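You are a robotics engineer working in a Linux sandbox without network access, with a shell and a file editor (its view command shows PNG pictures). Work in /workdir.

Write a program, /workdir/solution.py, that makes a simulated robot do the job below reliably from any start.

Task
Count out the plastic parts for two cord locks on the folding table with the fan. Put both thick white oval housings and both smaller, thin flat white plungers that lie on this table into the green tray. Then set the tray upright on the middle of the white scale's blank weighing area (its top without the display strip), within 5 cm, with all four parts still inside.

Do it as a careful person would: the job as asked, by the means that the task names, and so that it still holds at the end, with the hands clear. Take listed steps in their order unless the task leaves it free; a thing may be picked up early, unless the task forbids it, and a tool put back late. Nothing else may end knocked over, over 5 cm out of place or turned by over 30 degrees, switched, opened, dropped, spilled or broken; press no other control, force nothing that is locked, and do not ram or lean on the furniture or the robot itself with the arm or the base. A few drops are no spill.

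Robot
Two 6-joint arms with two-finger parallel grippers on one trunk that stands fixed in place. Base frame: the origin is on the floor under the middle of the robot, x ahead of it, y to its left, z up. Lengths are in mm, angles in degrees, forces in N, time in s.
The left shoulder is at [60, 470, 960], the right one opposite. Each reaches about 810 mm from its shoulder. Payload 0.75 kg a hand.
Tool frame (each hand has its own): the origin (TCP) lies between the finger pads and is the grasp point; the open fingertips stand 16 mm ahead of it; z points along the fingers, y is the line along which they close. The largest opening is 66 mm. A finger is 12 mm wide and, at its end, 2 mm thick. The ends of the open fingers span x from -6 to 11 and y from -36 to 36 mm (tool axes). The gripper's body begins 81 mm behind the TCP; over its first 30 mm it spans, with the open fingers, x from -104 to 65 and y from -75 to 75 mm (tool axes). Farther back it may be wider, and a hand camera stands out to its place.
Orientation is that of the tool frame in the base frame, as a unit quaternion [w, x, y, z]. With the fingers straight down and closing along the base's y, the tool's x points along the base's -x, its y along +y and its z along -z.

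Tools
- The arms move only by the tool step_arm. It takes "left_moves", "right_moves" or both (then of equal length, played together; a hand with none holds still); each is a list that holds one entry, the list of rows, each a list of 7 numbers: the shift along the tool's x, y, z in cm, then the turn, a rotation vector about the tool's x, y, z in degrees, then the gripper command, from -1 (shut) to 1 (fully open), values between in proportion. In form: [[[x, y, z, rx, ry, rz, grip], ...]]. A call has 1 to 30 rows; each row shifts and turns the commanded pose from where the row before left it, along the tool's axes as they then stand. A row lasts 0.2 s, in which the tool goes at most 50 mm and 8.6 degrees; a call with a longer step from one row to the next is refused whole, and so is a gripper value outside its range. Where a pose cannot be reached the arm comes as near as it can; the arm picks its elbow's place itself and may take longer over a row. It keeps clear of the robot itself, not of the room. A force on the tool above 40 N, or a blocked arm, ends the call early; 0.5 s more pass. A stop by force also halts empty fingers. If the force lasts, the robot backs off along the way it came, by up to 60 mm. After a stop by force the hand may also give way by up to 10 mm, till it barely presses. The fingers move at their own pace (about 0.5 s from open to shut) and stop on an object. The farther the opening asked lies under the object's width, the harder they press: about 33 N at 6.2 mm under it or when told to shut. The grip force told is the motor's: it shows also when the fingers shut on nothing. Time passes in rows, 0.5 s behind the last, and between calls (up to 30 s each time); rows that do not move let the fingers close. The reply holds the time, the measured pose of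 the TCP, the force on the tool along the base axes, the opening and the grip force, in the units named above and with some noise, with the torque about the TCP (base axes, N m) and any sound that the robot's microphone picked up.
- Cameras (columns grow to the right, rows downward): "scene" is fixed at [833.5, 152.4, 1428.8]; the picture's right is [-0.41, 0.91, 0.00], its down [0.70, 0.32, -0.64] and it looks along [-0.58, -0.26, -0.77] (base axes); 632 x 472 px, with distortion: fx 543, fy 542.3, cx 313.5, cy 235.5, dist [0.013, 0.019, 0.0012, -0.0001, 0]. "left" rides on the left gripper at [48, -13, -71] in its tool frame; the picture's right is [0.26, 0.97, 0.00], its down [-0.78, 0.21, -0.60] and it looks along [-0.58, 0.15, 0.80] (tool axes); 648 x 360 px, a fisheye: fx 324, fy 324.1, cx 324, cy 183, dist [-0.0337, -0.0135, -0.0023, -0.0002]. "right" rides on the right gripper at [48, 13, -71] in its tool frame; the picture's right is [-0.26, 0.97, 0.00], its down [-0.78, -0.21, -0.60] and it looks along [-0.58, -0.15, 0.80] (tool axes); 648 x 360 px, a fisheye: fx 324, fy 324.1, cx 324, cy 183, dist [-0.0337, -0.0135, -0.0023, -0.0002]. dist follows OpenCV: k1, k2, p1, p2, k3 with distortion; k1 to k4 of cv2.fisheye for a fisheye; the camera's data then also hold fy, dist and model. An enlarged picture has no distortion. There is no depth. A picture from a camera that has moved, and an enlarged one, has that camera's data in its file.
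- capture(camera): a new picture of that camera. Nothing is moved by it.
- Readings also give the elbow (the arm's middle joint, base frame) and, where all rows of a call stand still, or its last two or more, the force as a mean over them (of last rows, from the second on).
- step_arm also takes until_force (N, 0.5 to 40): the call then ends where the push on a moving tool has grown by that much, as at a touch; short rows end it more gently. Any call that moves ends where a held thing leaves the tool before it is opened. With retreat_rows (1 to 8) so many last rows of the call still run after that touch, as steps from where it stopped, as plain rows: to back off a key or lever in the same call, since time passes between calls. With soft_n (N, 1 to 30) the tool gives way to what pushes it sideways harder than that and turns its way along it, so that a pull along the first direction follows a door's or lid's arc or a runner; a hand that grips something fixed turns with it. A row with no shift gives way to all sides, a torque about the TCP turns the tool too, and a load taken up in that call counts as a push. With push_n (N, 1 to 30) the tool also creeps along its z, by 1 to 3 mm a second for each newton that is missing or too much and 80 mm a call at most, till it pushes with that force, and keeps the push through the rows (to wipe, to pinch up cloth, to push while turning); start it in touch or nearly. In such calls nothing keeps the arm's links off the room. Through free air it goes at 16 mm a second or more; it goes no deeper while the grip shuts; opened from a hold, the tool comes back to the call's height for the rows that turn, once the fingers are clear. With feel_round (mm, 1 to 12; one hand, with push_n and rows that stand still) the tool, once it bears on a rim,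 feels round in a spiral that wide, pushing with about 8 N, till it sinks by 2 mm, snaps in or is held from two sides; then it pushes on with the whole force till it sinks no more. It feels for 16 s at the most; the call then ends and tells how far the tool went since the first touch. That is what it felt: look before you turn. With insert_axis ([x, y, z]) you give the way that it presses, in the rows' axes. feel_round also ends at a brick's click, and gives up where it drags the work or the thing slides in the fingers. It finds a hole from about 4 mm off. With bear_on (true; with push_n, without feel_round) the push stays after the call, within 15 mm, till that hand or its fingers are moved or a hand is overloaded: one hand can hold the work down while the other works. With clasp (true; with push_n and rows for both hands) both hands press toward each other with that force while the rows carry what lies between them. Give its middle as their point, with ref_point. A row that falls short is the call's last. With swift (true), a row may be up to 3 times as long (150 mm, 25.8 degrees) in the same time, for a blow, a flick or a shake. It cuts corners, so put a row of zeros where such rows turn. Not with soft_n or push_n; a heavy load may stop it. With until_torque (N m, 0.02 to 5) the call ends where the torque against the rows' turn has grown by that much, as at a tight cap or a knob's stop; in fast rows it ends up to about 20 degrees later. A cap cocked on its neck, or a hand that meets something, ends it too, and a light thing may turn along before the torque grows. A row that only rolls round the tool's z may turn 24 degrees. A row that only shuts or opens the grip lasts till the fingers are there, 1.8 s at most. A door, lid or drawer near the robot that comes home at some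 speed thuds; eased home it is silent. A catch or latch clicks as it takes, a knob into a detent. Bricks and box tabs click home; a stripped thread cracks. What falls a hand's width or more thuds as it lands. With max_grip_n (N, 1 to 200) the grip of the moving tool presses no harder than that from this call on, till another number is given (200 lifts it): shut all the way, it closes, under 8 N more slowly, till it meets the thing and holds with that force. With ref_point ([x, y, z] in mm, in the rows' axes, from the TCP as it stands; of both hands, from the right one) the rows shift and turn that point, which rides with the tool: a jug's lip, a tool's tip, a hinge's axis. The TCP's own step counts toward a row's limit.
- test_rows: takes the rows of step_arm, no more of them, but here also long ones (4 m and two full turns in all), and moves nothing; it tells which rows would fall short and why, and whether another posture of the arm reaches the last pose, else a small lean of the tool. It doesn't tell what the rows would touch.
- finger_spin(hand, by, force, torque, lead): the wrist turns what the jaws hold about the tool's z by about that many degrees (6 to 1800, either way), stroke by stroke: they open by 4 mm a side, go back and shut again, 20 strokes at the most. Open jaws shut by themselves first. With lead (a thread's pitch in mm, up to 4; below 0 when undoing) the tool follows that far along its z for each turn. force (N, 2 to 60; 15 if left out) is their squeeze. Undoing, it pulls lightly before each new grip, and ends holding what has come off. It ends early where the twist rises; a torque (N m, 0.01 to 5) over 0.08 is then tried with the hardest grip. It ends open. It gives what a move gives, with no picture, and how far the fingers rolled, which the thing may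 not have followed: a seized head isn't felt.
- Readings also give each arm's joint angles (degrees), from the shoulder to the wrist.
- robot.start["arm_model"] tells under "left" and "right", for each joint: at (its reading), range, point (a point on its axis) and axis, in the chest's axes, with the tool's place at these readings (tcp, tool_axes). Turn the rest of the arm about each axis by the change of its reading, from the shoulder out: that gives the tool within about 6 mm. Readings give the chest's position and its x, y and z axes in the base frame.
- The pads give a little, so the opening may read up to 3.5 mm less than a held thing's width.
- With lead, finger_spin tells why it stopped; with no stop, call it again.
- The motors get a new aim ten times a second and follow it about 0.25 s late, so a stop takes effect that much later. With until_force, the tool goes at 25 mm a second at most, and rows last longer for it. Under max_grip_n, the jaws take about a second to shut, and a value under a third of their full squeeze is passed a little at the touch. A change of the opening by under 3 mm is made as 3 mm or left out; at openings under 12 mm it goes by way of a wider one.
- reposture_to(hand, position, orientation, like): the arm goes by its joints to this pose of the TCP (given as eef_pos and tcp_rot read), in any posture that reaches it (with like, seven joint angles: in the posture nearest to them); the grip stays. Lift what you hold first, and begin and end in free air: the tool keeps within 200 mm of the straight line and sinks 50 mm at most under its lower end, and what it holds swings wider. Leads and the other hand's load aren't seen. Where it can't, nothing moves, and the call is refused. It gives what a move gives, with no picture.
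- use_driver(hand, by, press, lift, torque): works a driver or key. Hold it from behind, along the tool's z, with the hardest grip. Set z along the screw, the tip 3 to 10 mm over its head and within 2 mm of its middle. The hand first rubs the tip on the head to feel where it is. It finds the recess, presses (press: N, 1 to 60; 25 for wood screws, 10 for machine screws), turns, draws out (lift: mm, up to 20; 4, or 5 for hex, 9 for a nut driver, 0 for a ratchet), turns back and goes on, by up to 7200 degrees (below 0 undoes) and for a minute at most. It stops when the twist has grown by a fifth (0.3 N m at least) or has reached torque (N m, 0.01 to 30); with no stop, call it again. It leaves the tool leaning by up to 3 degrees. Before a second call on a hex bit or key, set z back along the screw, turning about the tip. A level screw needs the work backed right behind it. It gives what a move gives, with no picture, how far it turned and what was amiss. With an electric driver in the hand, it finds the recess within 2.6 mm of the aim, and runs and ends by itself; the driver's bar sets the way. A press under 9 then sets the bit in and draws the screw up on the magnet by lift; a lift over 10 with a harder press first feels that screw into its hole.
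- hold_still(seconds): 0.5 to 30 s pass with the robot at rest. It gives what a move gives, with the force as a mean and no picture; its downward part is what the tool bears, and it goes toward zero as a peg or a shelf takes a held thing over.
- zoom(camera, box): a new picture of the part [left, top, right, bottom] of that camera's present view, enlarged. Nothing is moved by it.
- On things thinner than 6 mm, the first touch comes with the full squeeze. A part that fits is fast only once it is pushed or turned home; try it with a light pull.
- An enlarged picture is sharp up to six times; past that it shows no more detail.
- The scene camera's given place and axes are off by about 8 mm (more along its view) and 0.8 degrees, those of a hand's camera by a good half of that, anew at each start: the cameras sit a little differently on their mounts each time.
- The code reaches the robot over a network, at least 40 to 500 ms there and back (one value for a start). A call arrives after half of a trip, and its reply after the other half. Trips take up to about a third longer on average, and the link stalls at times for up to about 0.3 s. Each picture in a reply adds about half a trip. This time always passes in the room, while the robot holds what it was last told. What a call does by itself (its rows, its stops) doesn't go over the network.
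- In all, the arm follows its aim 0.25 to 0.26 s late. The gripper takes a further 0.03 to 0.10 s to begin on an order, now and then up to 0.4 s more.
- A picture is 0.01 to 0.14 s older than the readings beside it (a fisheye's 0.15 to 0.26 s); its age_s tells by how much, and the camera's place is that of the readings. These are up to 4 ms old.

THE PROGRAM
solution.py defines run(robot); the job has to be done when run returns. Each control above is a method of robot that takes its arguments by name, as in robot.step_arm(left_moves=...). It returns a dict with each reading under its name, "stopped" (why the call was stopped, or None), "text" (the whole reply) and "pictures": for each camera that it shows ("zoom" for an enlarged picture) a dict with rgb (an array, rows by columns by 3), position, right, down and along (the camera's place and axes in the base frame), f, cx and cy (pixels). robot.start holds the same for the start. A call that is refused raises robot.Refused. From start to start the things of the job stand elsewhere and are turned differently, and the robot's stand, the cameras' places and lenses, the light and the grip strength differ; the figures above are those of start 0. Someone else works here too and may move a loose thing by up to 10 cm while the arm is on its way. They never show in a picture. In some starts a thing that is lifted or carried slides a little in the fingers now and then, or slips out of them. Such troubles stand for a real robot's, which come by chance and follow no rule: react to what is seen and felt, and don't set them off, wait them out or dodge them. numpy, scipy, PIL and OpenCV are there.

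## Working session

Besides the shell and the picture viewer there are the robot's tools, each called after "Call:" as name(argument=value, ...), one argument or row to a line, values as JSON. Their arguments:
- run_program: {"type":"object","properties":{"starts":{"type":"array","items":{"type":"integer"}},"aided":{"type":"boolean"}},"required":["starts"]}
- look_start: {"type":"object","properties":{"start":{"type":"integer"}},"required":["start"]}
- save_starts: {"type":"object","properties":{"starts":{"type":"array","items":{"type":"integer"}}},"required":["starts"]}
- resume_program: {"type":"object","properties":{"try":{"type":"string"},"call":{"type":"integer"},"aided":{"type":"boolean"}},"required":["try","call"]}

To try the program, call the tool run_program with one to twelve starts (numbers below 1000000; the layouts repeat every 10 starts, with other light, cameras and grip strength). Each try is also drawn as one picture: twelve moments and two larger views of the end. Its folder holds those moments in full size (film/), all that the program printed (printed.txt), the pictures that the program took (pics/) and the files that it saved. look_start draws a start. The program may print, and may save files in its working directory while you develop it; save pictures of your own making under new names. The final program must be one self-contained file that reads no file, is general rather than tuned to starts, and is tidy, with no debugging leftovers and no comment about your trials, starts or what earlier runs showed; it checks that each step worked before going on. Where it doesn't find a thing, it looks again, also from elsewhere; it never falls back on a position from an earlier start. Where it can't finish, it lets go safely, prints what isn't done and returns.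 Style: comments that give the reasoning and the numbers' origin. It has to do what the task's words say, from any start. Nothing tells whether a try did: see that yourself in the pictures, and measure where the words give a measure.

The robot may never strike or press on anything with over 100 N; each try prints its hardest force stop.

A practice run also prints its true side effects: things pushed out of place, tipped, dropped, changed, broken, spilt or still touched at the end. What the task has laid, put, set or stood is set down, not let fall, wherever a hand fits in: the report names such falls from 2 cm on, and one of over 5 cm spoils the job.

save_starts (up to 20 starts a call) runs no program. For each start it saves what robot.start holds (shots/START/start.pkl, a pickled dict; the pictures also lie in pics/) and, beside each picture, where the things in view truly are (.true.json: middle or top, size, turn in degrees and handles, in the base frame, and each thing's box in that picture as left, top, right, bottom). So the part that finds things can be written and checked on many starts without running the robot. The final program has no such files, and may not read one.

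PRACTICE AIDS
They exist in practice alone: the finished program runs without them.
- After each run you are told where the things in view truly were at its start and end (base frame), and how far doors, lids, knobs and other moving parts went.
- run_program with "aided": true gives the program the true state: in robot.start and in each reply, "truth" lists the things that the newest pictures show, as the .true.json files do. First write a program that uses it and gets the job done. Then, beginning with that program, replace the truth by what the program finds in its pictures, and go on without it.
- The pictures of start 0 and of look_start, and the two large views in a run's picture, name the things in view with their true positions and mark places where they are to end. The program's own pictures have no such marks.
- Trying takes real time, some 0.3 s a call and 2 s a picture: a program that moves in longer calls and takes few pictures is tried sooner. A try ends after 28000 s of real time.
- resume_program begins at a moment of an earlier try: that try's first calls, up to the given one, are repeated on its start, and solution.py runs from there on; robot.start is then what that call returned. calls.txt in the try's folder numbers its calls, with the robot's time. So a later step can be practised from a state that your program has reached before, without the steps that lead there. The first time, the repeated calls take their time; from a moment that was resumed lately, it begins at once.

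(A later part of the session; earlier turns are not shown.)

Call:
run_program(
  starts=[200,201,202,203,204,205,206,207,208,209],
  aided=true,
)

```text
start 200: the program ran to its end; ended at 483 s after 398 calls; force stops 0; side effects: cord lock plunger was let fall 4 cm into its place; picture: runs/018_start200/film.png
truly, at the start (base frame, mm): cord lock housing middle [292.0, 39.0, 704.0], turned 64.0 degrees; pass tray top [441.0, -23.0, 704.0], turned -3.0 degrees; cord lock plunger middle [380.0, -124.0, 702.0], turned 107.0 degrees; cord lock housing middle [434.0, -146.0, 704.0], turned -153.0 degrees; cord lock plunger middle [336.0, 1.0, 702.0], turned -138.0 degrees; green parts tray middle [441.0, -23.0, 717.0], turned -3.0 degrees; kitchen scale pan top [488.0, 190.0, 718.0], turned -90.0 degrees; kitchen scale tare button middle [384.0, 135.0, 719.0], slid to -0.0 (shut 0.0, open 2.0); kitchen scale middle [470.0, 190.0, 709.0], turned -90.0 degrees; desk fan vanes middle [696.0, -206.0, 965.0], turned to -0.0 degrees (shut 0.0, open 180.0); desk fan middle [689.0, -165.0, 899.0], turned 10.0 degrees; beaker of tea middle [400.0, -450.0, 753.0], turned -90.0 degrees; folding table middle [549.0, -201.0, 350.0], turned -84.0 degrees; spray bottle trigger middle [406.0, -564.0, 925.0], turned to -0.0 degrees (shut 0.0, open 20.0)
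truly, at the end (base frame, mm): cord lock housing middle [488.0, 167.0, 726.0], turned 93.0 degrees; pass tray top [491.0, 180.0, 722.0], turned -5.0 degrees; cord lock plunger middle [517.0, 191.0, 724.0], turned 141.0 degrees; cord lock housing middle [469.0, 195.0, 726.0], turned -88.0 degrees; cord lock plunger middle [443.0, 151.0, 724.0], turned 103.0 degrees; green parts tray middle [491.0, 180.0, 735.0], turned -5.0 degrees; kitchen scale pan top [488.0, 190.0, 718.0], turned -90.0 degrees; beaker of tea middle [400.0, -450.0, 753.0], turned -90.0 degrees; kitchen scale tare button middle [384.0, 135.0, 719.0], slid to -0.0 (shut 0.0, open 2.0); spray bottle trigger middle [406.0, -564.0, 925.0], turned to -0.0 degrees (shut 0.0, open 20.0); kitchen scale middle [470.0, 190.0, 709.0], turned -90.0 degrees; spray bottle middle [410.0, -600.0, 835.0], turned -84.0 degrees; desk fan vanes middle [696.0, -206.0, 965.0], turned to 0.0 degrees (shut 0.0, open 180.0)
truly, parts that move: kitchen scale tare button slides from 0 (shut) to 2 (open) mm: -0 at the start, -0 to -0 on the way, -0 at the end; desk fan vanes turns from 0 (shut) to 180 (open) degrees: -0 at the start, -0 to -0 on the way, 0 at the end; spray bottle trigger turns from 0 (shut) to 20 (open) degrees: -0 at the start, -0 to -0 on the way, -0 at the end; desk fan speed dial turns from 0 (shut) to 120 (open) degrees: 0 at the start, 0 to 0 on the way, 0 at the end
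prelude done; tight
Setback: stopped in row 3 (left hand): the held thing left the tool; the commanded pose is now the measured one
Done: the tray stands on the scale with the four parts in it.
calls 398 pics 152 sim 483 real 752 cpu 87

start 201: the program ran to its end; ended at 758 s after 399 calls; force stops 0; side effects: cord lock plunger was let fall 4 cm into its place; picture: runs/018_start201/film.png
truly, at the start (base frame, mm): cord lock housing middle [269.0, 103.0, 704.0], turned -44.0 degrees; pass tray top [401.0, -37.0, 704.0], turned -2.0 degrees; cord lock plunger middle [354.0, -262.0, 702.0], turned 69.0 degrees; cord lock housing middle [366.0, -358.0, 704.0], turned 97.0 degrees; cord lock plunger middle [329.0, -210.0, 702.0], turned 76.0 degrees; green parts tray middle [401.0, -37.0, 717.0], turned -2.0 degrees; kitchen scale pan top [488.0, 140.0, 718.0], turned -90.0 degrees; spray bottle trigger middle [406.0, -614.0, 925.0], turned to -0.0 degrees (shut 0.0, open 20.0); beaker of tea middle [400.0, -500.0, 753.0], turned -90.0 degrees; kitchen scale tare button middle [384.0, 85.0, 719.0], slid to -0.0 (shut 0.0, open 2.0); desk fan vanes middle [696.0, -256.0, 965.0], turned to -0.0 degrees (shut 0.0, open 180.0); kitchen scale middle [470.0, 140.0, 709.0], turned -90.0 degrees; desk fan middle [689.0, -215.0, 899.0], turned 10.0 degrees; spray bottle middle [410.0, -650.0, 835.0], turned -84.0 degrees; desk fan speed dial middle [701.0, -284.0, 747.0], turned to 0.0 degrees (shut 0.0, open 120.0); folding table middle [549.0, -251.0, 350.0], turned -84.0 degrees
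truly, at the end (base frame, mm): cord lock housing middle [255.0, 111.0, 704.0], turned -40.0 degrees; pass tray top [326.0, 43.0, 704.0], turned -2.0 degrees; cord lock plunger middle [352.0, 27.0, 706.0], turned 108.0 degrees; cord lock housing middle [299.0, 33.0, 708.0], turned 99.0 degrees; cord lock plunger middle [327.0, 55.0, 706.0], turned 154.0 degrees; green parts tray middle [326.0, 43.0, 717.0], turned -2.0 degrees; kitchen scale pan top [489.0, 166.0, 718.0], turned -105.0 degrees; kitchen scale tare button middle [374.0, 140.0, 719.0], slid to -0.0 (shut 0.0, open 2.0); kitchen scale middle [471.0, 171.0, 709.0], turned -105.0 degrees
truly, parts that move: spray bottle trigger turns from 0 (shut) to 20 (open) degrees: -0 at the start, -0 to -0 on the way, -0 at the end; kitchen scale tare button slides from 0 (shut) to 2 (open) mm: -0 at the start, -0 to -0 on the way, -0 at the end; desk fan vanes turns from 0 (shut) to 180 (open) degrees: -0 at the start, -0 to -0 on the way, 0 at the end; desk fan speed dial turns from 0 (shut) to 120 (open) degrees: 0 at the start, 0 to 0 on the way, 0 at the end
prelude done; tight
Setback: stopped in row 3 (right hand): the held thing left the tool; the commanded pose is now the measured one
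Setback: stopped in row 1 (right hand): the held thing left the tool; the commanded pose is now the measured one
Setback: there is no safe way to grasp the part
Setback: there is no safe way to grasp the part
Setback: there is no safe way to grasp the part
Setback: there is no safe way to grasp the part
Setback: there is no safe way to grasp the part
Setback: there is no safe way to grasp the part
Setback: there is no safe way to grasp the part
Setback: there is no safe way to grasp the part
Setback: there is no safe way to grasp the part
Setback: there is no safe way to grasp the part
Setback: there is no safe way to grasp the part
Setback: there is no safe way to grasp the part
Setback: there is no safe way to grasp the part
Setback: there is no safe way to grasp the part
Setback: there is no safe way to grasp the part
Setback: there is no safe way to grasp the part
Not done: 1 housing(s) not seen in the tray.
Not done: the tray is not on the middle of the scale's weighing area.
calls 399 pics 205 sim 756 real 1073 cpu 203

start 202: the program ran to its end; ended at 524 s after 364 calls; force stops 0; side effects: none; picture: runs/018_start202/film.png
truly, at the start (base frame, mm): cord lock housing middle [276.0, -88.0, 704.0], turned -84.0 degrees; pass tray top [463.0, -114.0, 704.0], turned -85.0 degrees; cord lock plunger middle [378.0, -62.0, 702.0], turned 173.0 degrees; cord lock housing middle [344.0, -206.0, 704.0], turned -66.0 degrees; cord lock plunger middle [357.0, -161.0, 702.0], turned 165.0 degrees; green parts tray middle [463.0, -114.0, 717.0], turned -85.0 degrees; kitchen scale pan top [488.0, 140.0, 718.0], turned -90.0 degrees; kitchen scale tare button middle [384.0, 85.0, 719.0], slid to -0.0 (shut 0.0, open 2.0); kitchen scale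 middle [470.0, 140.0, 709.0], turned -90.0 degrees; desk fan vanes middle [696.0, -256.0, 965.0], turned to -0.0 degrees (shut 0.0, open 180.0); spray bottle trigger middle [406.0, -614.0, 925.0], turned to -0.0 degrees (shut 0.0, open 20.0); beaker of tea middle [400.0, -500.0, 753.0], turned -90.0 degrees; desk fan middle [689.0, -215.0, 899.0], turned 10.0 degrees; desk fan speed dial middle [701.0, -284.0, 747.0], turned to 0.0 degrees (shut 0.0, open 120.0); spray bottle middle [410.0, -650.0, 835.0], turned -84.0 degrees; folding table middle [549.0, -251.0, 350.0], turned -84.0 degrees
truly, at the end (base frame, mm): cord lock housing middle [503.0, 128.0, 726.0], turned -51.0 degrees; pass tray top [493.0, 124.0, 722.0], turned -86.0 degrees; cord lock plunger middle [473.0, 152.0, 724.0], turned -162.0 degrees; cord lock housing middle [492.0, 99.0, 726.0], turned -113.0 degrees; cord lock plunger middle [504.0, 161.0, 724.0], turned -105.0 degrees; green parts tray middle [493.0, 124.0, 735.0], turned -86.0 degrees; kitchen scale pan top [488.0, 140.0, 718.0], turned -90.0 degrees; beaker of tea middle [400.0, -500.0, 753.0], turned -90.0 degrees; kitchen scale tare button middle [384.0, 85.0, 719.0], slid to -0.0 (shut 0.0, open 2.0); kitchen scale middle [470.0, 140.0, 709.0], turned -90.0 degrees; desk fan vanes middle [696.0, -256.0, 965.0], turned to 0.0 degrees (shut 0.0, open 180.0); folding table middle [549.0, -251.0, 350.0], turned -84.0 degrees
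truly, parts that move: kitchen scale tare button slides from 0 (shut) to 2 (open) mm: -0 at the start, -0 to -0 on the way, -0 at the end; desk fan vanes turns from 0 (shut) to 180 (open) degrees: -0 at the start, -0 to -0 on the way, 0 at the end; spray bottle trigger turns from 0 (shut) to 20 (open) degrees: -0 at the start, -0 to -0 on the way, -0 at the end; desk fan speed dial turns from 0 (shut) to 120 (open) degrees: 0 at the start, 0 to 0 on the way, 0 at the end
prelude done; tight
Done: the tray stands on the scale with the four parts in it.
calls 364 pics 107 sim 524 real 769 cpu 80

start 203: the program ran to its end; ended at 584 s after 377 calls; force stops 0; side effects: none; picture: runs/018_start203/film.png
truly, at the start (base frame, mm): cord lock housing middle [325.0, 29.0, 704.0], turned -1.0 degrees; pass tray top [442.0, 2.0, 704.0], turned 179.0 degrees; cord lock plunger middle [387.0, -212.0, 702.0], turned 133.0 degrees; cord lock housing middle [383.0, -131.0, 704.0], turned 106.0 degrees; cord lock plunger middle [325.0, 12.0, 702.0], turned -179.0 degrees; green parts tray middle [442.0, 2.0, 717.0], turned 179.0 degrees; kitchen scale pan top [488.0, 190.0, 718.0], turned -90.0 degrees; kitchen scale tare button middle [384.0, 135.0, 719.0], slid to -0.0 (shut 0.0, open 2.0); kitchen scale middle [470.0, 190.0, 709.0], turned -90.0 degrees; desk fan vanes middle [696.0, -206.0, 965.0], turned to -0.0 degrees (shut 0.0, open 180.0); beaker of tea middle [400.0, -450.0, 753.0], turned -90.0 degrees; desk fan middle [689.0, -165.0, 899.0], turned 10.0 degrees; spray bottle trigger middle [406.0, -564.0, 925.0], turned to -0.0 degrees (shut 0.0, open 20.0); desk fan speed dial middle [701.0, -234.0, 747.0], turned to 0.0 degrees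 (shut 0.0, open 120.0); folding table middle [549.0, -201.0, 350.0], turned -84.0 degrees
truly, at the end (base frame, mm): cord lock housing middle [501.0, 171.0, 726.0], turned -78.0 degrees; pass tray top [493.0, 176.0, 722.0], turned -176.0 degrees; cord lock plunger middle [443.0, 186.0, 724.0], turned 120.0 degrees; cord lock housing middle [481.0, 203.0, 726.0], turned 95.0 degrees; cord lock plunger middle [518.0, 191.0, 724.0], turned -125.0 degrees; green parts tray middle [493.0, 176.0, 735.0], turned -176.0 degrees; kitchen scale pan top [488.0, 190.0, 718.0], turned -90.0 degrees; beaker of tea middle [400.0, -450.0, 753.0], turned -90.0 degrees; spray bottle trigger middle [406.0, -564.0, 925.0], turned to -0.0 degrees (shut 0.0, open 20.0); kitchen scale tare button middle [384.0, 135.0, 719.0], slid to -0.0 (shut 0.0, open 2.0); kitchen scale middle [470.0, 190.0, 709.0], turned -90.0 degrees; spray bottle middle [410.0, -600.0, 835.0], turned -84.0 degrees; desk fan vanes middle [696.0, -206.0, 965.0], turned to 0.0 degrees (shut 0.0, open 180.0); folding table middle [549.0, -201.0, 350.0], turned -84.0 degrees
truly, parts that move: kitchen scale tare button slides from 0 (shut) to 2 (open) mm: -0 at the start, -0 to -0 on the way, -0 at the end; desk fan vanes turns from 0 (shut) to 180 (open) degrees: -0 at the start, -0 to -0 on the way, 0 at the end; spray bottle trigger turns from 0 (shut) to 20 (open) degrees: -0 at the start, -0 to -0 on the way, -0 at the end; desk fan speed dial turns from 0 (shut) to 120 (open) degrees: 0 at the start, 0 to 0 on the way, 0 at the end
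prelude done; tight
Setback: stopped in row 2 (left hand): the held thing left the tool; the commanded pose is now the measured one
Done: the tray stands on the scale with the four parts in it.
calls 377 pics 114 sim 584 real 879 cpu 80

start 204: the program ran to its end; ended at 492 s after 338 calls; force stops 0; side effects: none; picture: runs/018_start204/film.png
truly, at the start (base frame, mm): cord lock housing middle [266.0, 125.0, 704.0], turned 155.0 degrees; pass tray top [407.0, -51.0, 704.0], turned 84.0 degrees; cord lock plunger middle [383.0, -186.0, 702.0], turned 166.0 degrees; cord lock housing middle [312.0, -162.0, 704.0], turned -1.0 degrees; cord lock plunger middle [308.0, -49.0, 702.0], turned -58.0 degrees; green parts tray middle [407.0, -51.0, 717.0], turned 84.0 degrees; kitchen scale pan top [438.0, 140.0, 718.0], turned -90.0 degrees; desk fan vanes middle [646.0, -256.0, 965.0], turned to -0.3 degrees (shut 0.0, open 180.0); desk fan middle [639.0, -215.0, 899.0], turned 10.0 degrees; kitchen scale tare button middle [334.0, 85.0, 719.0], slid to -0.0 (shut 0.0, open 2.0); desk fan speed dial middle [651.0, -284.0, 747.0], turned to 0.0 degrees (shut 0.0, open 120.0); kitchen scale middle [420.0, 140.0, 709.0], turned -90.0 degrees; folding table middle [500.0, -251.0, 350.0], turned -84.0 degrees; beaker of tea middle [350.0, -500.0, 753.0], turned -90.0 degrees; dish cloth middle [621.0, -541.0, 701.0], its own corners [[455.0, -393.0, 701.0], [474.0, -696.0, 702.0], [777.0, -683.0, 701.0], [759.0, -381.0, 703.0]], 100% lying open
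truly, at the end (base frame, mm): cord lock housing middle [419.0, 122.0, 726.0], turned 165.0 degrees; pass tray top [441.0, 123.0, 722.0], turned 83.0 degrees; cord lock plunger middle [444.0, 151.0, 724.0], turned 172.0 degrees; cord lock housing middle [437.0, 96.0, 726.0], turned 79.0 degrees; cord lock plunger middle [449.0, 122.0, 724.0], turned -72.0 degrees; green parts tray middle [441.0, 123.0, 735.0], turned 83.0 degrees; kitchen scale pan top [438.0, 140.0, 718.0], turned -90.0 degrees; beaker of tea middle [350.0, -500.0, 753.0], turned -90.0 degrees; kitchen scale tare button middle [334.0, 85.0, 719.0], slid to -0.0 (shut 0.0, open 2.0); kitchen scale middle [420.0, 140.0, 709.0], turned -90.0 degrees; desk fan vanes middle [646.0, -256.0, 965.0], turned to -0.3 degrees (shut 0.0, open 180.0); desk fan middle [639.0, -215.0, 899.0], turned 10.0 degrees; folding table middle [500.0, -251.0, 350.0], turned -84.0 degrees; desk fan speed dial middle [651.0, -284.0, 747.0], turned to 0.0 degrees (shut 0.0, open 120.0)
truly, parts that move: desk fan vanes turns from 0 (shut) to 180 (open) degrees: -0.3 at the start, -0.3 to -0.3 on the way, -0.3 at the end; kitchen scale tare button slides from 0 (shut) to 2 (open) mm: -0 at the start, -0 to -0 on the way, -0 at the end; desk fan speed dial turns from 0 (shut) to 120 (open) degrees: 0 at the start, 0 to 0 on the way, 0 at the end; spray bottle trigger turns from 0 (shut) to 20 (open) degrees: -0 at the start, -0 to -0 on the way, -0 at the end
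prelude done; late
Done: the tray stands on the scale with the four parts in it.
calls 338 pics 96 sim 492 real 777 cpu 80

start 205: the program ran to its end; ended at 461 s after 383 calls; force stops 0; side effects: none; picture: runs/018_start205/film.png
truly, at the start (base frame, mm): cord lock housing middle [301.0, 93.0, 704.0], turned 81.0 degrees; pass tray top [464.0, -31.0, 704.0], turned 86.0 degrees; cord lock plunger middle [358.0, -184.0, 702.0], turned -86.0 degrees; cord lock housing middle [453.0, -153.0, 704.0], turned -128.0 degrees; cord lock plunger middle [387.0, -53.0, 702.0], turned 59.0 degrees; green parts tray middle [464.0, -31.0, 717.0], turned 86.0 degrees; kitchen scale pan top [488.0, 190.0, 718.0], turned -90.0 degrees; kitchen scale tare button middle [384.0, 135.0, 719.0], slid to -0.0 (shut 0.0, open 2.0); desk fan vanes middle [696.0, -206.0, 965.0], turned to -0.0 degrees (shut 0.0, open 180.0); kitchen scale middle [470.0, 190.0, 709.0], turned -90.0 degrees; desk fan middle [689.0, -165.0, 899.0], turned 10.0 degrees; beaker of tea middle [400.0, -450.0, 753.0], turned -90.0 degrees; spray bottle trigger middle [406.0, -564.0, 925.0], turned to -0.0 degrees (shut 0.0, open 20.0); desk fan speed dial middle [701.0, -234.0, 747.0], turned to 0.0 degrees (shut 0.0, open 120.0); folding table middle [549.0, -201.0, 350.0], turned -84.0 degrees
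truly, at the end (base frame, mm): cord lock housing middle [504.0, 205.0, 726.0], turned 67.0 degrees; pass tray top [501.0, 190.0, 722.0], turned 81.0 degrees; cord lock plunger middle [491.0, 161.0, 724.0], turned -23.0 degrees; cord lock housing middle [512.0, 184.0, 726.0], turned -171.0 degrees; cord lock plunger middle [525.0, 215.0, 724.0], turned 127.0 degrees; green parts tray middle [501.0, 190.0, 735.0], turned 81.0 degrees; kitchen scale pan top [488.0, 190.0, 718.0], turned -90.0 degrees; beaker of tea middle [400.0, -450.0, 753.0], turned -90.0 degrees; kitchen scale tare button middle [384.0, 135.0, 719.0], slid to -0.0 (shut 0.0, open 2.0); kitchen scale middle [470.0, 190.0, 709.0], turned -90.0 degrees; desk fan vanes middle [696.0, -206.0, 965.0], turned to 0.0 degrees (shut 0.0, open 180.0); folding table middle [549.0, -201.0, 350.0], turned -84.0 degrees
truly, parts that move: kitchen scale tare button slides from 0 (shut) to 2 (open) mm: -0 at the start, -0 to -0 on the way, -0 at the end; desk fan vanes turns from 0 (shut) to 180 (open) degrees: -0 at the start, -0 to -0 on the way, 0 at the end; spray bottle trigger turns from 0 (shut) to 20 (open) degrees: -0 at the start, -0 to -0 on the way, -0 at the end; desk fan speed dial turns from 0 (shut) to 120 (open) degrees: 0 at the start, 0 to 0 on the way, 0 at the end
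prelude done; tight
Done: the tray stands on the scale with the four parts in it.
calls 383 pics 106 sim 461 real 724 cpu 68

start 206: the program ran to its end; ended at 475 s after 342 calls; force stops 0; side effects: none; picture: runs/018_start206/film.png
truly, at the start (base frame, mm): cord lock housing middle [391.0, 27.0, 704.0], turned 169.0 degrees; pass tray top [500.0, -29.0, 704.0], turned -105.0 degrees; cord lock plunger middle [434.0, -169.0, 702.0], turned -17.0 degrees; cord lock housing middle [392.0, -279.0, 704.0], turned 36.0 degrees; cord lock plunger middle [383.0, -59.0, 702.0], turned 16.0 degrees; green parts tray middle [500.0, -29.0, 717.0], turned -105.0 degrees; kitchen scale pan top [538.0, 190.0, 718.0], turned -90.0 degrees; kitchen scale tare button middle [434.0, 135.0, 719.0], slid to -0.0 (shut 0.0, open 2.0); kitchen scale middle [520.0, 190.0, 709.0], turned -90.0 degrees; beaker of tea middle [450.0, -450.0, 753.0], turned -90.0 degrees; spray bottle trigger middle [456.0, -564.0, 925.0], turned to -0.0 degrees (shut 0.0, open 20.0); desk fan vanes middle [746.0, -206.0, 965.0], turned to -0.0 degrees (shut 0.0, open 180.0); desk fan middle [739.0, -165.0, 899.0], turned 10.0 degrees; folding table middle [600.0, -201.0, 350.0], turned -84.0 degrees; spray bottle middle [460.0, -600.0, 835.0], turned -84.0 degrees; desk fan speed dial middle [751.0, -234.0, 747.0], turned to 0.0 degrees (shut 0.0, open 120.0)
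truly, at the end (base frame, mm): cord lock housing middle [527.0, 219.0, 726.0], turned 158.0 degrees; pass tray top [534.0, 190.0, 722.0], turned -106.0 degrees; cord lock plunger middle [555.0, 210.0, 724.0], turned -42.0 degrees; cord lock housing middle [529.0, 166.0, 726.0], turned 78.0 degrees; cord lock plunger middle [547.0, 185.0, 724.0], turned 46.0 degrees; green parts tray middle [534.0, 190.0, 735.0], turned -106.0 degrees; kitchen scale pan top [538.0, 190.0, 718.0], turned -90.0 degrees; beaker of tea middle [450.0, -450.0, 753.0], turned -90.0 degrees; kitchen scale tare button middle [434.0, 135.0, 719.0], slid to -0.0 (shut 0.0, open 2.0); spray bottle trigger middle [456.0, -564.0, 925.0], turned to -0.0 degrees (shut 0.0, open 20.0); kitchen scale middle [520.0, 190.0, 709.0], turned -90.0 degrees; spray bottle middle [460.0, -600.0, 835.0], turned -84.0 degrees
truly, parts that move: kitchen scale tare button slides from 0 (shut) to 2 (open) mm: -0 at the start, -0 to -0 on the way, -0 at the end; spray bottle trigger turns from 0 (shut) to 20 (open) degrees: -0 at the start, -0 to -0 on the way, -0 at the end; desk fan vanes turns from 0 (shut) to 180 (open) degrees: -0 at the start, -0 to -0 on the way, 0 at the end; desk fan speed dial turns from 0 (shut) to 120 (open) degrees: 0 at the start, 0 to 0 on the way, 0 at the end
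prelude done; tight
Done: the tray stands on the scale with the four parts in it.
calls 342 pics 102 sim 474 real 733 cpu 76

start 207: the program ran to its end; ended at 531 s after 355 calls; force stops 0; side effects: cord lock plunger was let fall 3 cm into its place; picture: runs/018_start207/film.png
truly, at the start (base frame, mm): cord lock housing middle [279.0, -48.0, 704.0], turned 19.0 degrees; pass tray top [376.0, -74.0, 704.0], turned 95.0 degrees; cord lock plunger middle [326.0, -209.0, 702.0], turned 127.0 degrees; cord lock housing middle [432.0, -238.0, 704.0], turned -79.0 degrees; cord lock plunger middle [329.0, 30.0, 702.0], turned -83.0 degrees; green parts tray middle [376.0, -74.0, 717.0], turned 95.0 degrees; kitchen scale pan top [438.0, 190.0, 718.0], turned -90.0 degrees; beaker of tea middle [350.0, -450.0, 753.0], turned -90.0 degrees; spray bottle trigger middle [356.0, -564.0, 925.0], turned to -0.0 degrees (shut 0.0, open 20.0); desk fan vanes middle [646.0, -206.0, 965.0], turned to -0.0 degrees (shut 0.0, open 180.0); kitchen scale tare button middle [334.0, 135.0, 719.0], slid to -0.0 (shut 0.0, open 2.0); kitchen scale middle [420.0, 190.0, 709.0], turned -90.0 degrees; desk fan middle [639.0, -165.0, 899.0], turned 10.0 degrees; spray bottle middle [360.0, -600.0, 835.0], turned -84.0 degrees; desk fan speed dial middle [651.0, -234.0, 747.0], turned to 0.0 degrees (shut 0.0, open 120.0); folding table middle [500.0, -201.0, 350.0], turned -84.0 degrees
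truly, at the end (base frame, mm): cord lock housing middle [452.0, 191.0, 726.0], turned 22.0 degrees; pass tray top [436.0, 190.0, 722.0], turned 94.0 degrees; cord lock plunger middle [444.0, 160.0, 724.0], turned -2.0 degrees; cord lock housing middle [421.0, 192.0, 726.0], turned -153.0 degrees; cord lock plunger middle [448.0, 222.0, 724.0], turned -58.0 degrees; green parts tray middle [436.0, 190.0, 735.0], turned 94.0 degrees; kitchen scale pan top [438.0, 190.0, 718.0], turned -90.0 degrees; beaker of tea middle [350.0, -450.0, 753.0], turned -90.0 degrees; kitchen scale tare button middle [334.0, 135.0, 719.0], slid to -0.0 (shut 0.0, open 2.0); kitchen scale middle [420.0, 190.0, 709.0], turned -90.0 degrees; desk fan vanes middle [646.0, -206.0, 965.0], turned to 0.0 degrees (shut 0.0, open 180.0); desk fan middle [639.0, -165.0, 899.0], turned 10.0 degrees; folding table middle [500.0, -201.0, 350.0], turned -84.0 degrees; desk fan speed dial middle [651.0, -234.0, 747.0], turned to 0.0 degrees (shut 0.0, open 120.0)
truly, parts that move: spray bottle trigger turns from 0 (shut) to 20 (open) degrees: -0 at the start, -0 to -0 on the way, -0 at the end; desk fan vanes turns from 0 (shut) to 180 (open) degrees: -0 at the start, -0 to -0 on the way, 0 at the end; kitchen scale tare button slides from 0 (shut) to 2 (open) mm: -0 at the start, -0 to -0 on the way, -0 at the end; desk fan speed dial turns from 0 (shut) to 120 (open) degrees: 0 at the start, 0 to 0 on the way, 0 at the end
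prelude done; late
Done: the tray stands on the scale with the four parts in it.
calls 355 pics 137 sim 531 real 791 cpu 100

start 208: the program ran to its end; ended at 473 s after 315 calls; force stops 0; side effects: none; picture: runs/018_start208/film.png
truly, at the start (base frame, mm): cord lock housing middle [437.0, 114.0, 704.0], turned -158.0 degrees; pass tray top [478.0, -2.0, 704.0], turned -90.0 degrees; cord lock plunger middle [404.0, -185.0, 702.0], turned 65.0 degrees; cord lock housing middle [476.0, -195.0, 704.0], turned 137.0 degrees; cord lock plunger middle [368.0, -30.0, 702.0], turned -102.0 degrees; green parts tray middle [478.0, -2.0, 717.0], turned -90.0 degrees; kitchen scale pan top [538.0, 240.0, 718.0], turned -90.0 degrees; beaker of tea middle [450.0, -400.0, 753.0], turned -90.0 degrees; kitchen scale tare button middle [434.0, 185.0, 719.0], slid to -0.0 (shut 0.0, open 2.0); desk fan vanes middle [746.0, -156.0, 965.0], turned to -0.0 degrees (shut 0.0, open 180.0); spray bottle trigger middle [456.0, -514.0, 925.0], turned to -0.0 degrees (shut 0.0, open 20.0); desk fan middle [739.0, -115.0, 899.0], turned 10.0 degrees; folding table middle [600.0, -151.0, 350.0], turned -84.0 degrees; kitchen scale middle [520.0, 240.0, 709.0], turned -90.0 degrees; desk fan speed dial middle [751.0, -184.0, 747.0], turned to 0.0 degrees (shut 0.0, open 120.0); spray bottle middle [460.0, -550.0, 835.0], turned -84.0 degrees
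truly, at the end (base frame, mm): cord lock housing middle [551.0, 236.0, 726.0], turned 157.0 degrees; pass tray top [544.0, 236.0, 722.0], turned -90.0 degrees; cord lock plunger middle [541.0, 211.0, 724.0], turned 173.0 degrees; cord lock housing middle [552.0, 265.0, 726.0], turned -159.0 degrees; cord lock plunger middle [528.0, 260.0, 724.0], turned -4.0 degrees; green parts tray middle [544.0, 236.0, 735.0], turned -90.0 degrees; kitchen scale pan top [538.0, 240.0, 718.0], turned -90.0 degrees; spray bottle trigger middle [456.0, -514.0, 925.0], turned to -0.0 degrees (shut 0.0, open 20.0); beaker of tea middle [450.0, -400.0, 753.0], turned -90.0 degrees; kitchen scale tare button middle [434.0, 185.0, 719.0], slid to -0.0 (shut 0.0, open 2.0); kitchen scale middle [520.0, 240.0, 709.0], turned -90.0 degrees; spray bottle middle [460.0, -550.0, 835.0], turned -84.0 degrees
truly, parts that move: kitchen scale tare button slides from 0 (shut) to 2 (open) mm: -0 at the start, -0 to -0 on the way, -0 at the end; desk fan vanes turns from 0 (shut) to 180 (open) degrees: -0 at the start, -0 to -0 on the way, 0 at the end; spray bottle trigger turns from 0 (shut) to 20 (open) degrees: -0 at the start, -0 to -0 on the way, -0 at the end; desk fan speed dial turns from 0 (shut) to 120 (open) degrees: 0 at the start, 0 to 0 on the way, 0 at the end
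prelude done; tight
Setback: stopped in row 1 (right hand): the held thing left the tool; the commanded pose is now the measured one
Done: the tray stands on the scale with the four parts in it.
calls 315 pics 95 sim 472 real 693 cpu 66

start 209: the program ran to its end; ended at 550 s after 391 calls; force stops 0; side effects: cord lock plunger was let fall 4 cm into its place; picture: runs/018_start209/film.png
truly, at the start (base frame, mm): cord lock housing middle [292.0, 128.0, 704.0], turned 44.0 degrees; pass tray top [432.0, 34.0, 704.0], turned 69.0 degrees; cord lock plunger middle [387.0, -109.0, 702.0], turned 104.0 degrees; cord lock housing middle [509.0, -177.0, 704.0], turned -32.0 degrees; cord lock plunger middle [393.0, 161.0, 702.0], turned -42.0 degrees; green parts tray middle [432.0, 34.0, 717.0], turned 69.0 degrees; kitchen scale pan top [488.0, 290.0, 718.0], turned -90.0 degrees; kitchen scale tare button middle [384.0, 235.0, 719.0], slid to -0.0 (shut 0.0, open 2.0); kitchen scale middle [470.0, 290.0, 709.0], turned -90.0 degrees; beaker of tea middle [400.0, -350.0, 753.0], turned -90.0 degrees; desk fan vanes middle [696.0, -106.0, 965.0], turned to -0.0 degrees (shut 0.0, open 180.0); desk fan middle [689.0, -65.0, 899.0], turned 10.0 degrees; folding table middle [550.0, -101.0, 350.0], turned -84.0 degrees; spray bottle trigger middle [406.0, -464.0, 925.0], turned to -0.0 degrees (shut 0.0, open 20.0); desk fan speed dial middle [701.0, -134.0, 747.0], turned to 0.0 degrees (shut 0.0, open 120.0); spray bottle middle [410.0, -500.0, 835.0], turned -84.0 degrees
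truly, at the end (base frame, mm): cord lock housing middle [481.0, 313.0, 726.0], turned -22.0 degrees; pass tray top [493.0, 289.0, 722.0], turned 69.0 degrees; cord lock plunger middle [490.0, 275.0, 724.0], turned 124.0 degrees; cord lock housing middle [468.0, 244.0, 726.0], turned -123.0 degrees; cord lock plunger middle [505.0, 282.0, 724.0], turned 35.0 degrees; green parts tray middle [493.0, 289.0, 735.0], turned 69.0 degrees; kitchen scale pan top [488.0, 290.0, 718.0], turned -90.0 degrees; spray bottle trigger middle [406.0, -464.0, 925.0], turned to -0.0 degrees (shut 0.0, open 20.0); beaker of tea middle [400.0, -350.0, 753.0], turned -90.0 degrees; kitchen scale tare button middle [384.0, 235.0, 719.0], slid to -0.0 (shut 0.0, open 2.0); spray bottle middle [410.0, -500.0, 835.0], turned -84.0 degrees; kitchen scale middle [470.0, 290.0, 709.0], turned -90.0 degrees
truly, parts that move: kitchen scale tare button slides from 0 (shut) to 2 (open) mm: -0 at the start, -0 to -0 on the way, -0 at the end; desk fan vanes turns from 0 (shut) to 180 (open) degrees: -0 at the start, -0 to -0 on the way, 0 at the end; spray bottle trigger turns from 0 (shut) to 20 (open) degrees: -0 at the start, -0 to -0 on the way, -0 at the end; desk fan speed dial turns from 0 (shut) to 120 (open) degrees: 0 at the start, 0 to 0 on the way, 0 at the end
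prelude done; tight
Setback: stopped in row 2 (right hand): the held thing left the tool; the commanded pose is now the measured one
Done: the tray stands on the scale with the four parts in it.
calls 391 pics 144 sim 550 real 840 cpu 114
```

```bash
cd /workdir/runs; for s in 200 201 203 208 209; do echo "=== $s"; grep -n "STRESS" 018_start$s/log.txt; grep -nE -B9 "STOP/SOUND" 018_start$s/log.txt | grep -vE "TRUTH|find_outline" | cut -c1-190; done; echo; grep -n "TRUTH moved kitchen scale \[" 018_start201/log.txt | cut -c1-150
```

```text
=== 200
47:STRESS part [336.   1.] beside 36.112164099060905 want 6
66:STRESS prelude done False
263-   move left P([331.3   5.6 711.7] h-19 t20) err [ 0.9 -1.5  1.5] F [-8.1 16.5  5.3] 
264-   touch left [713.2, 712.4, 709.4, 705.8, 704.7, 703.1, 701.2, 700.5, 700.5, 700.5] xyerr [ 1.4 -2.5] z 700.5 F [-5.1 11.3  9.5]
265-   FELT -1.3 total -0.7 lean 20
266-   find_parts pic79 -> [plunger(331,6 y47 b0 s0.80 err[0 4])]
267-   grip left 0 -> 18.5 P([334.    2.7 701.7] h-19 t20)
268->> lay_in_tray  C(34.6 left P([329.5   4.2 700. ] h-19 t20) 20  st492)  call 258 t=306
269-   cheapest -> C(21.6 left P([431.9 -42.2 703. ] h-54 t24)   st553)
270-   move left P([334.    2.7 745. ] h-19 t20) err [-2.1  2.9 -8.8] F [  9.5 -16.3 -10. ] 
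271-   move left P([331.9   5.6 745. ] h-19 t20) err [-0.2 -0.1  0.5] F [  7.2 -16.2 -10.1] 
272:!! STOP/SOUND call 262 stopped in row 3 (left hand): the held thing left the tool; the commanded pose is now the measured one []
=== 201
48:STRESS part [269. 103.] beside 111.42199332170486 want 2
74:STRESS prelude done False
110-   find_parts pic24 -> [plunger(351,-256 y244 b0 s0.93 err[-3  6])]
111-   move right P([ 350.6 -255.7  711. ] h-24 t0) err [ 0.   0.4 -0.2] F [2.  2.8 4.7] 
112-   touch right [710.8, 706.9, 704.8, 703.1, 701.5, 700.6, 700.3, 700.3] xyerr [2.3 1.2] z 700.4 F [12.4  7.2  4.7]
113-   FELT 0.4 total 0.4 lean 0
114-   find_parts pic25 -> [plunger(350,-256 y246 b0 s0.92 err[-4  6])]
115-   grip right 0 -> 17.4 P([ 350.3 -255.3  700.1] h-24 t1)
116->> lay_in_tray  C(0.7 right P([ 347.6 -257.2  700. ] h-24 t0) 18  st363)  call 64 t=132
117-   cheapest -> C(7.0 right P([330.1  53.8 703. ] h63 t17)   st534)
118-   move right P([ 350.3 -255.3  745. ] h-24 t1) err [-2.2 -1.7 -1.2] F [ 8.6  6.9 -9.4] 
119:!! STOP/SOUND call 74 stopped in row 3 (right hand): the held thing left the tool; the commanded pose is now the measured one []
120-!! SETBACK stopped in row 3 (right hand): the held thing left the tool; the commanded pose is now the measured one
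121-   steer right [743.8, 743.4, 743.2, 743.4, 745.2, 743.6, 744.4, 744.7, 743.1] P([330.1  53.8 745. ] h63 t17) err [  0.8 -30.1  -0.6]
122->> next_step  call 75 t=151
123:!! STOP/SOUND call 76 stopped in row 1 (right hand): the held thing left the tool; the commanded pose is now the measured one []
=== 203
47:STRESS part [325.  12.] beside 47.15670439767061 want 6
67:STRESS prelude done False
207-   move left P([304.7  22.  714.7] h-27 t20) err [ 0.5 -2.7  6.6] F [-6.8 11.4 10.2] 
208-   find_parts pic62 -> [plunger(306,5 y-6 b0 s0.92 err[-8 -7]) housing(303,23 y6 b0 s0.91 err[-7 -6])]
209-   move left P([304.7  22.5 711.7] h-27 t20) err [ 2.1 -4.9  9.4] F [-6.5 10.4 18.4] 
212-   touch left [721.1, 720.9, 719.7, 700.5, 700.5, 700.6] xyerr [-0.6 -1.3] z 700.6 F [-4.9  8.6  8.3]
213-   FELT -1.1 total -1.1 lean 20
214-   find_parts pic63 -> [housing(302,23 y4 b0 s0.82 err[-8 -6]) plunger(309,2 y173 b0 s0.64 err[-7 -7])]
215:!! STOP/SOUND call 190 stopped in row 2 (left hand): the held thing left the tool; the commanded pose is now the measured one []
=== 208
51:STRESS part [368. -30.] beside 55.0 want 10
72:STRESS prelude done False
261-   cheapest -> C(32.2 right P([424.8  21.5 703. ] h83 t24)   st545)
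262-   move right P([367.  -18.7 745. ] h-3 t20) err [-1.5  0.2 -4.6] F [ 9.4 18.3 -8.5] 
263-   move right P([365.4 -18.4 745. ] h-3 t20) err [-0.3 -0.7 -0.2] F [ 9.6 17.8 -9.1] 
264-   steer right [744.8, 745.0, 745.5, 745.1, 747.8, 744.3, 745.4] P([424.8  21.5 745. ] h83 t24) err [-0.2  0.1  0.4]
265-   follow -> None
266-   HELD tip [424.6  21.5 745.4] true part [428.0, 15.0, 748.0] tilt 6 foot 745.0 true tray [438.0, -10.0, 717.0] => tray in arm frame [434.6  -3.5] believed [437.9  -5.9]
267-   fit_outline pic82 -> ('tray(435,-6 y-92 b0 s0.22 err[-3  4])', array([ 0.3, -0.1]), 0.5)
268-   move right P([422.2  21.6 745. ] h83 t24) err [ 0.4 -0.3 -1.5] F [6.4 9.6 0.2] 
269-   ease right [743.5, 737.1, 729.2, 720.2, 715.7] err [-1.2  1.3  0.7] F [-15.8 -16.4   6.8]
270:!! STOP/SOUND call 261 stopped in row 1 (right hand): the held thing left the tool; the commanded pose is now the measured one []
=== 209
47:STRESS part [ 387. -109.] beside 79.62855871863837 want 6
67:STRESS prelude done False
262-   move right P([ 390.8 -111.9  712.5] h99 t30) err [-1.2  1.3  0. ] F [3.5 3.9 3.5] 
263-   touch right [712.5, 710.0, 707.2, 706.6, 705.5, 704.2, 704.1, 704.1] xyerr [2.4 0.8] z 704.1 F [12.5  9.   1.5]
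264-   FELT 1.5 total 2.2 lean 31
265-   find_parts pic74 -> [plunger(391,-118 y279 b0 s0.85 err[ 5 -8])]
266-   grip right 0 -> 13.0 P([ 388.8 -112.   702.2] h98 t31)
267->> lay_in_tray  C(14.0 right P([ 388.2 -110.5  700. ] h99 t30) 12  st436)  call 248 t=345
268-   cheapest -> C(18.5 right P([447.7   4.1 703. ] h51 t24)   st533)
269-   move right P([ 388.8 -112.   745. ] h98 t31) err [ 1.3 -1.4 -3.8] F [ 10.2   9.5 -10.7] 
270-   move right P([ 390.1 -113.4  745. ] h99 t30) err [-0.4  0.1  0.4] F [ 10.8   9.8 -10. ] 
271:!! STOP/SOUND call 254 stopped in row 2 (right hand): the held thing left the tool; the commanded pose is now the measured one []

66:   TRUTH moved kitchen scale [470.0, 142.0, 709.0] -> [470.0, 157.0, 709.0] -98.0 tilt 0 foot 700.0
69:   TRUTH moved kitchen scale [470.0, 157.0, 709.0] -> [471.0, 170.0, 709.0] -105.0 tilt 0 foot 700.0
```

```bash
cd /workdir/runs; grep -nE "STRESS|>> (lay_in|carry|search)|grip|HELD|ease|touch|!!|find_parts.*b(3|21) " 018_start207/log.txt | cut -c1-210
```

```text
47:>> search  call 15 t=36
67:   touch right [711.6, 710.0, 708.2, 707.2, 704.9, 704.8, 704.8, 704.8] xyerr [0.5 0.5] z 704.8 F [-6.8 -6.2  9.2]
70:   grip right 0 -> 14.7 P([ 437.8 -235.4  701.6] h123 t20)
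71:>> lay_in_tray  C(22.9 right P([ 432.1 -235.4  700. ] h123 t20) 20  st450)  call 40 t=77
76:   HELD tip [367.3 -79.4 743.3] true part [364.0, -78.0, 750.0] tilt 7 foot 745.0 true tray [376.0, -74.0, 717.0] => tray in arm frame [379.3 -75.4] believed [381.  -77.9]
79:   ease right [741.2, 737.5, 731.2, 721.1, 716.3] err [2.  1.1 1.3] F [-13.5 -14.    6.7]
80:   touch right [716.3, 713.9, 709.1, 708.4, 707.0, 705.1, 703.4, 701.6, 700.0, 699.8, 699.7] xyerr [-0.1  0.7] z 699.7 F [5.6 8.1 6.6]
82:   grip right 25 -> 24.6 P([361.2 -79.  699.9] h22 t10)
93:   find_parts pic25 -> [housing(363,-84 y24 b3 s0.93 err[ 5 -2])]
94:>> search  call 76 t=120
114:   touch right [712.4, 711.1, 708.3, 706.0, 703.6, 700.8, 698.7, 698.0, 698.0, 697.9] xyerr [2.1 1.7] z 698.0 F [-9.  -7.5 10.4]
117:   grip right 0 -> 17.2 P([ 326.4 -210.5  700. ] h34 t1)
118:>> lay_in_tray  C(1.1 right P([ 332.7 -216.7  700. ] h34 t0) 18  st380)  call 103 t=156
121:!! STOP/SOUND call 107 stopped in row 3 (right hand): the held thing left the tool; the commanded pose is now the measured one []
122:!! SETBACK stopped in row 3 (right hand): the held thing left the tool; the commanded pose is now the measured one
133:   find_parts pic38 -> [plunger(385,-126 y-6 b3 s0.95 err[ 2 -5]) housing(363,-85 y26 b3 s0.93 err[ 5 -3])]
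134:>> search  call 113 t=172
157:   touch left [711.1, 708.8, 704.6, 703.0, 701.1, 699.5, 699.4, 699.4] xyerr [ 1.2 -1.6] z 699.4 F [-3.6  4.6  7.5]
160:   grip left 0 -> 13.1 P([329.8  34.2 699.9] h-79 t0)
161:>> lay_in_tray  C(4.2 left P([328.6  35.5 700. ] h-79 t0) 12  st518)  call 139 t=212
167:   HELD tip [389.7 -40.2 744.5] true part [388.0, -45.0, 747.0] tilt 17 foot 743.0 true tray [375.0, -80.0, 717.0] => tray in arm frame [376.7 -75.2] believed [380.2 -70.3]
170:   ease left [745.0, 739.7, 730.5, 722.8, 712.6] err [-0.5  2.6 -2.4] F [-11.3  18.2   6.5]
171:   touch left [712.6, 710.8, 709.2, 708.7, 704.5, 704.6, 704.6] xyerr [-0.2 -0.7] z 704.7 F [-11.5  18.1   6.3]
173:   grip left 23 -> 23.0 P([386.5 -46.5 704.6] h-57 t17)
185:   find_parts pic54 -> [plunger(380,-126 y-6 b3 s0.94 err[ 1 -6]) plunger(387,-57 y118 b3 s0.94 err[ 5 -6]) housing(358,-85 y24 b3 s0.93 err[ 3 -4])]
186:>> search  call 170 t=254
213:   touch right [710.3, 709.0, 707.0, 705.2, 704.6, 700.9, 698.3, 698.2, 698.2] xyerr [0.5 1.3] z 698.2 F [ -6.  -10.4   6.4]
216:   grip right 0 -> 15.0 P([278.4 -46.6 699.8] h7 t1)
217:>> lay_in_tray  C(5.4 right P([285.4 -50.2 700. ] h7 t0) 18  st482)  call 202 t=297
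223:   HELD tip [388.3 -84.4 745.8] true part [388.0, -86.0, 748.0] tilt 11 foot 742.0 true tray [370.0, -81.0, 717.0] => tray in arm frame [370.3 -79.4] believed [373.6 -87.1]
226:   ease right [745.8, 737.3, 730.5, 722.1, 715.6] err [-0.1  0.1  0.6] F [ -9.7 -12.5   5.5]
227:   touch right [715.6, 713.2, 711.2, 710.1, 707.1, 706.9, 705.6, 705.4, 705.3] xyerr [1.7 1.4] z 705.3 F [ -6.4 -11.6  10.9]
229:   grip right 25 -> 25.1 P([386.7 -76.1 705.3] h20 t11)
240:   find_parts pic75 -> [housing(391,-90 y19 b3 s0.94 err[ 4 -6]) plunger(389,-60 y118 b3 s0.94 err[ 6 -6]) plunger(382,-130 y-6 b3 s0.94 err[ 2 -7]) housing(360,-88 y24 b3 s0.93 err[ 4 -4])]
241:>> carry_tray  call 233 t=334
266:   ease left [744.9, 737.0, 728.0, 719.9, 714.9] err [-0.3 -1.1  1.9] F [-10.   16.9   6.8]
268:   grip left 0 -> 1.8 P([369.5 -20.8 714.5] h12 t17)
289:   touch left [742.1, 738.6, 737.6, 736.7, 735.3, 734.5, 734.2, 734.1] xyerr [ 2.9 -0.8] z 734.1 F [ 8.5 -2.4  8. ]
290:   grip left 14 -> 13.8 P([428.9 260.3 731. ] h12 t17)
291:   grip left 28 -> 27.8 P([427.8 260.5 730.5] h12 t17)
305:   find_parts pic86 -> [housing(442,197 y24 b21 s0.95 err[-10   6]) housing(411,196 y30 b21 s0.95 err[-10   4]) plunger(437,227 y124 b21 s0.94 err[-11   5]) plunger(436,165 y2 b21 s0.94 err[-8  5])]
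306:STRESS prelude done True
320:   find_parts pic88 -> [housing(440,199 y24 b21 s0.95 err[-12   8]) plunger(435,229 y124 b21 s0.95 err[-13   7]) housing(410,198 y30 b21 s0.95 err[-11   6]) plunger(434,167 y2 b21 s0.94 err[-10   7])]
321:>> search  call 284 t=414
399:   find_parts pic137 -> [housing(441,198 y24 b21 s0.95 err[-11   7]) plunger(436,228 y124 b21 s0.94 err[-12   6]) housing(411,197 y30 b21 s0.94 err[-10   5]) plunger(436,166 y2 b21 s0.94 err[-8  6])]
```

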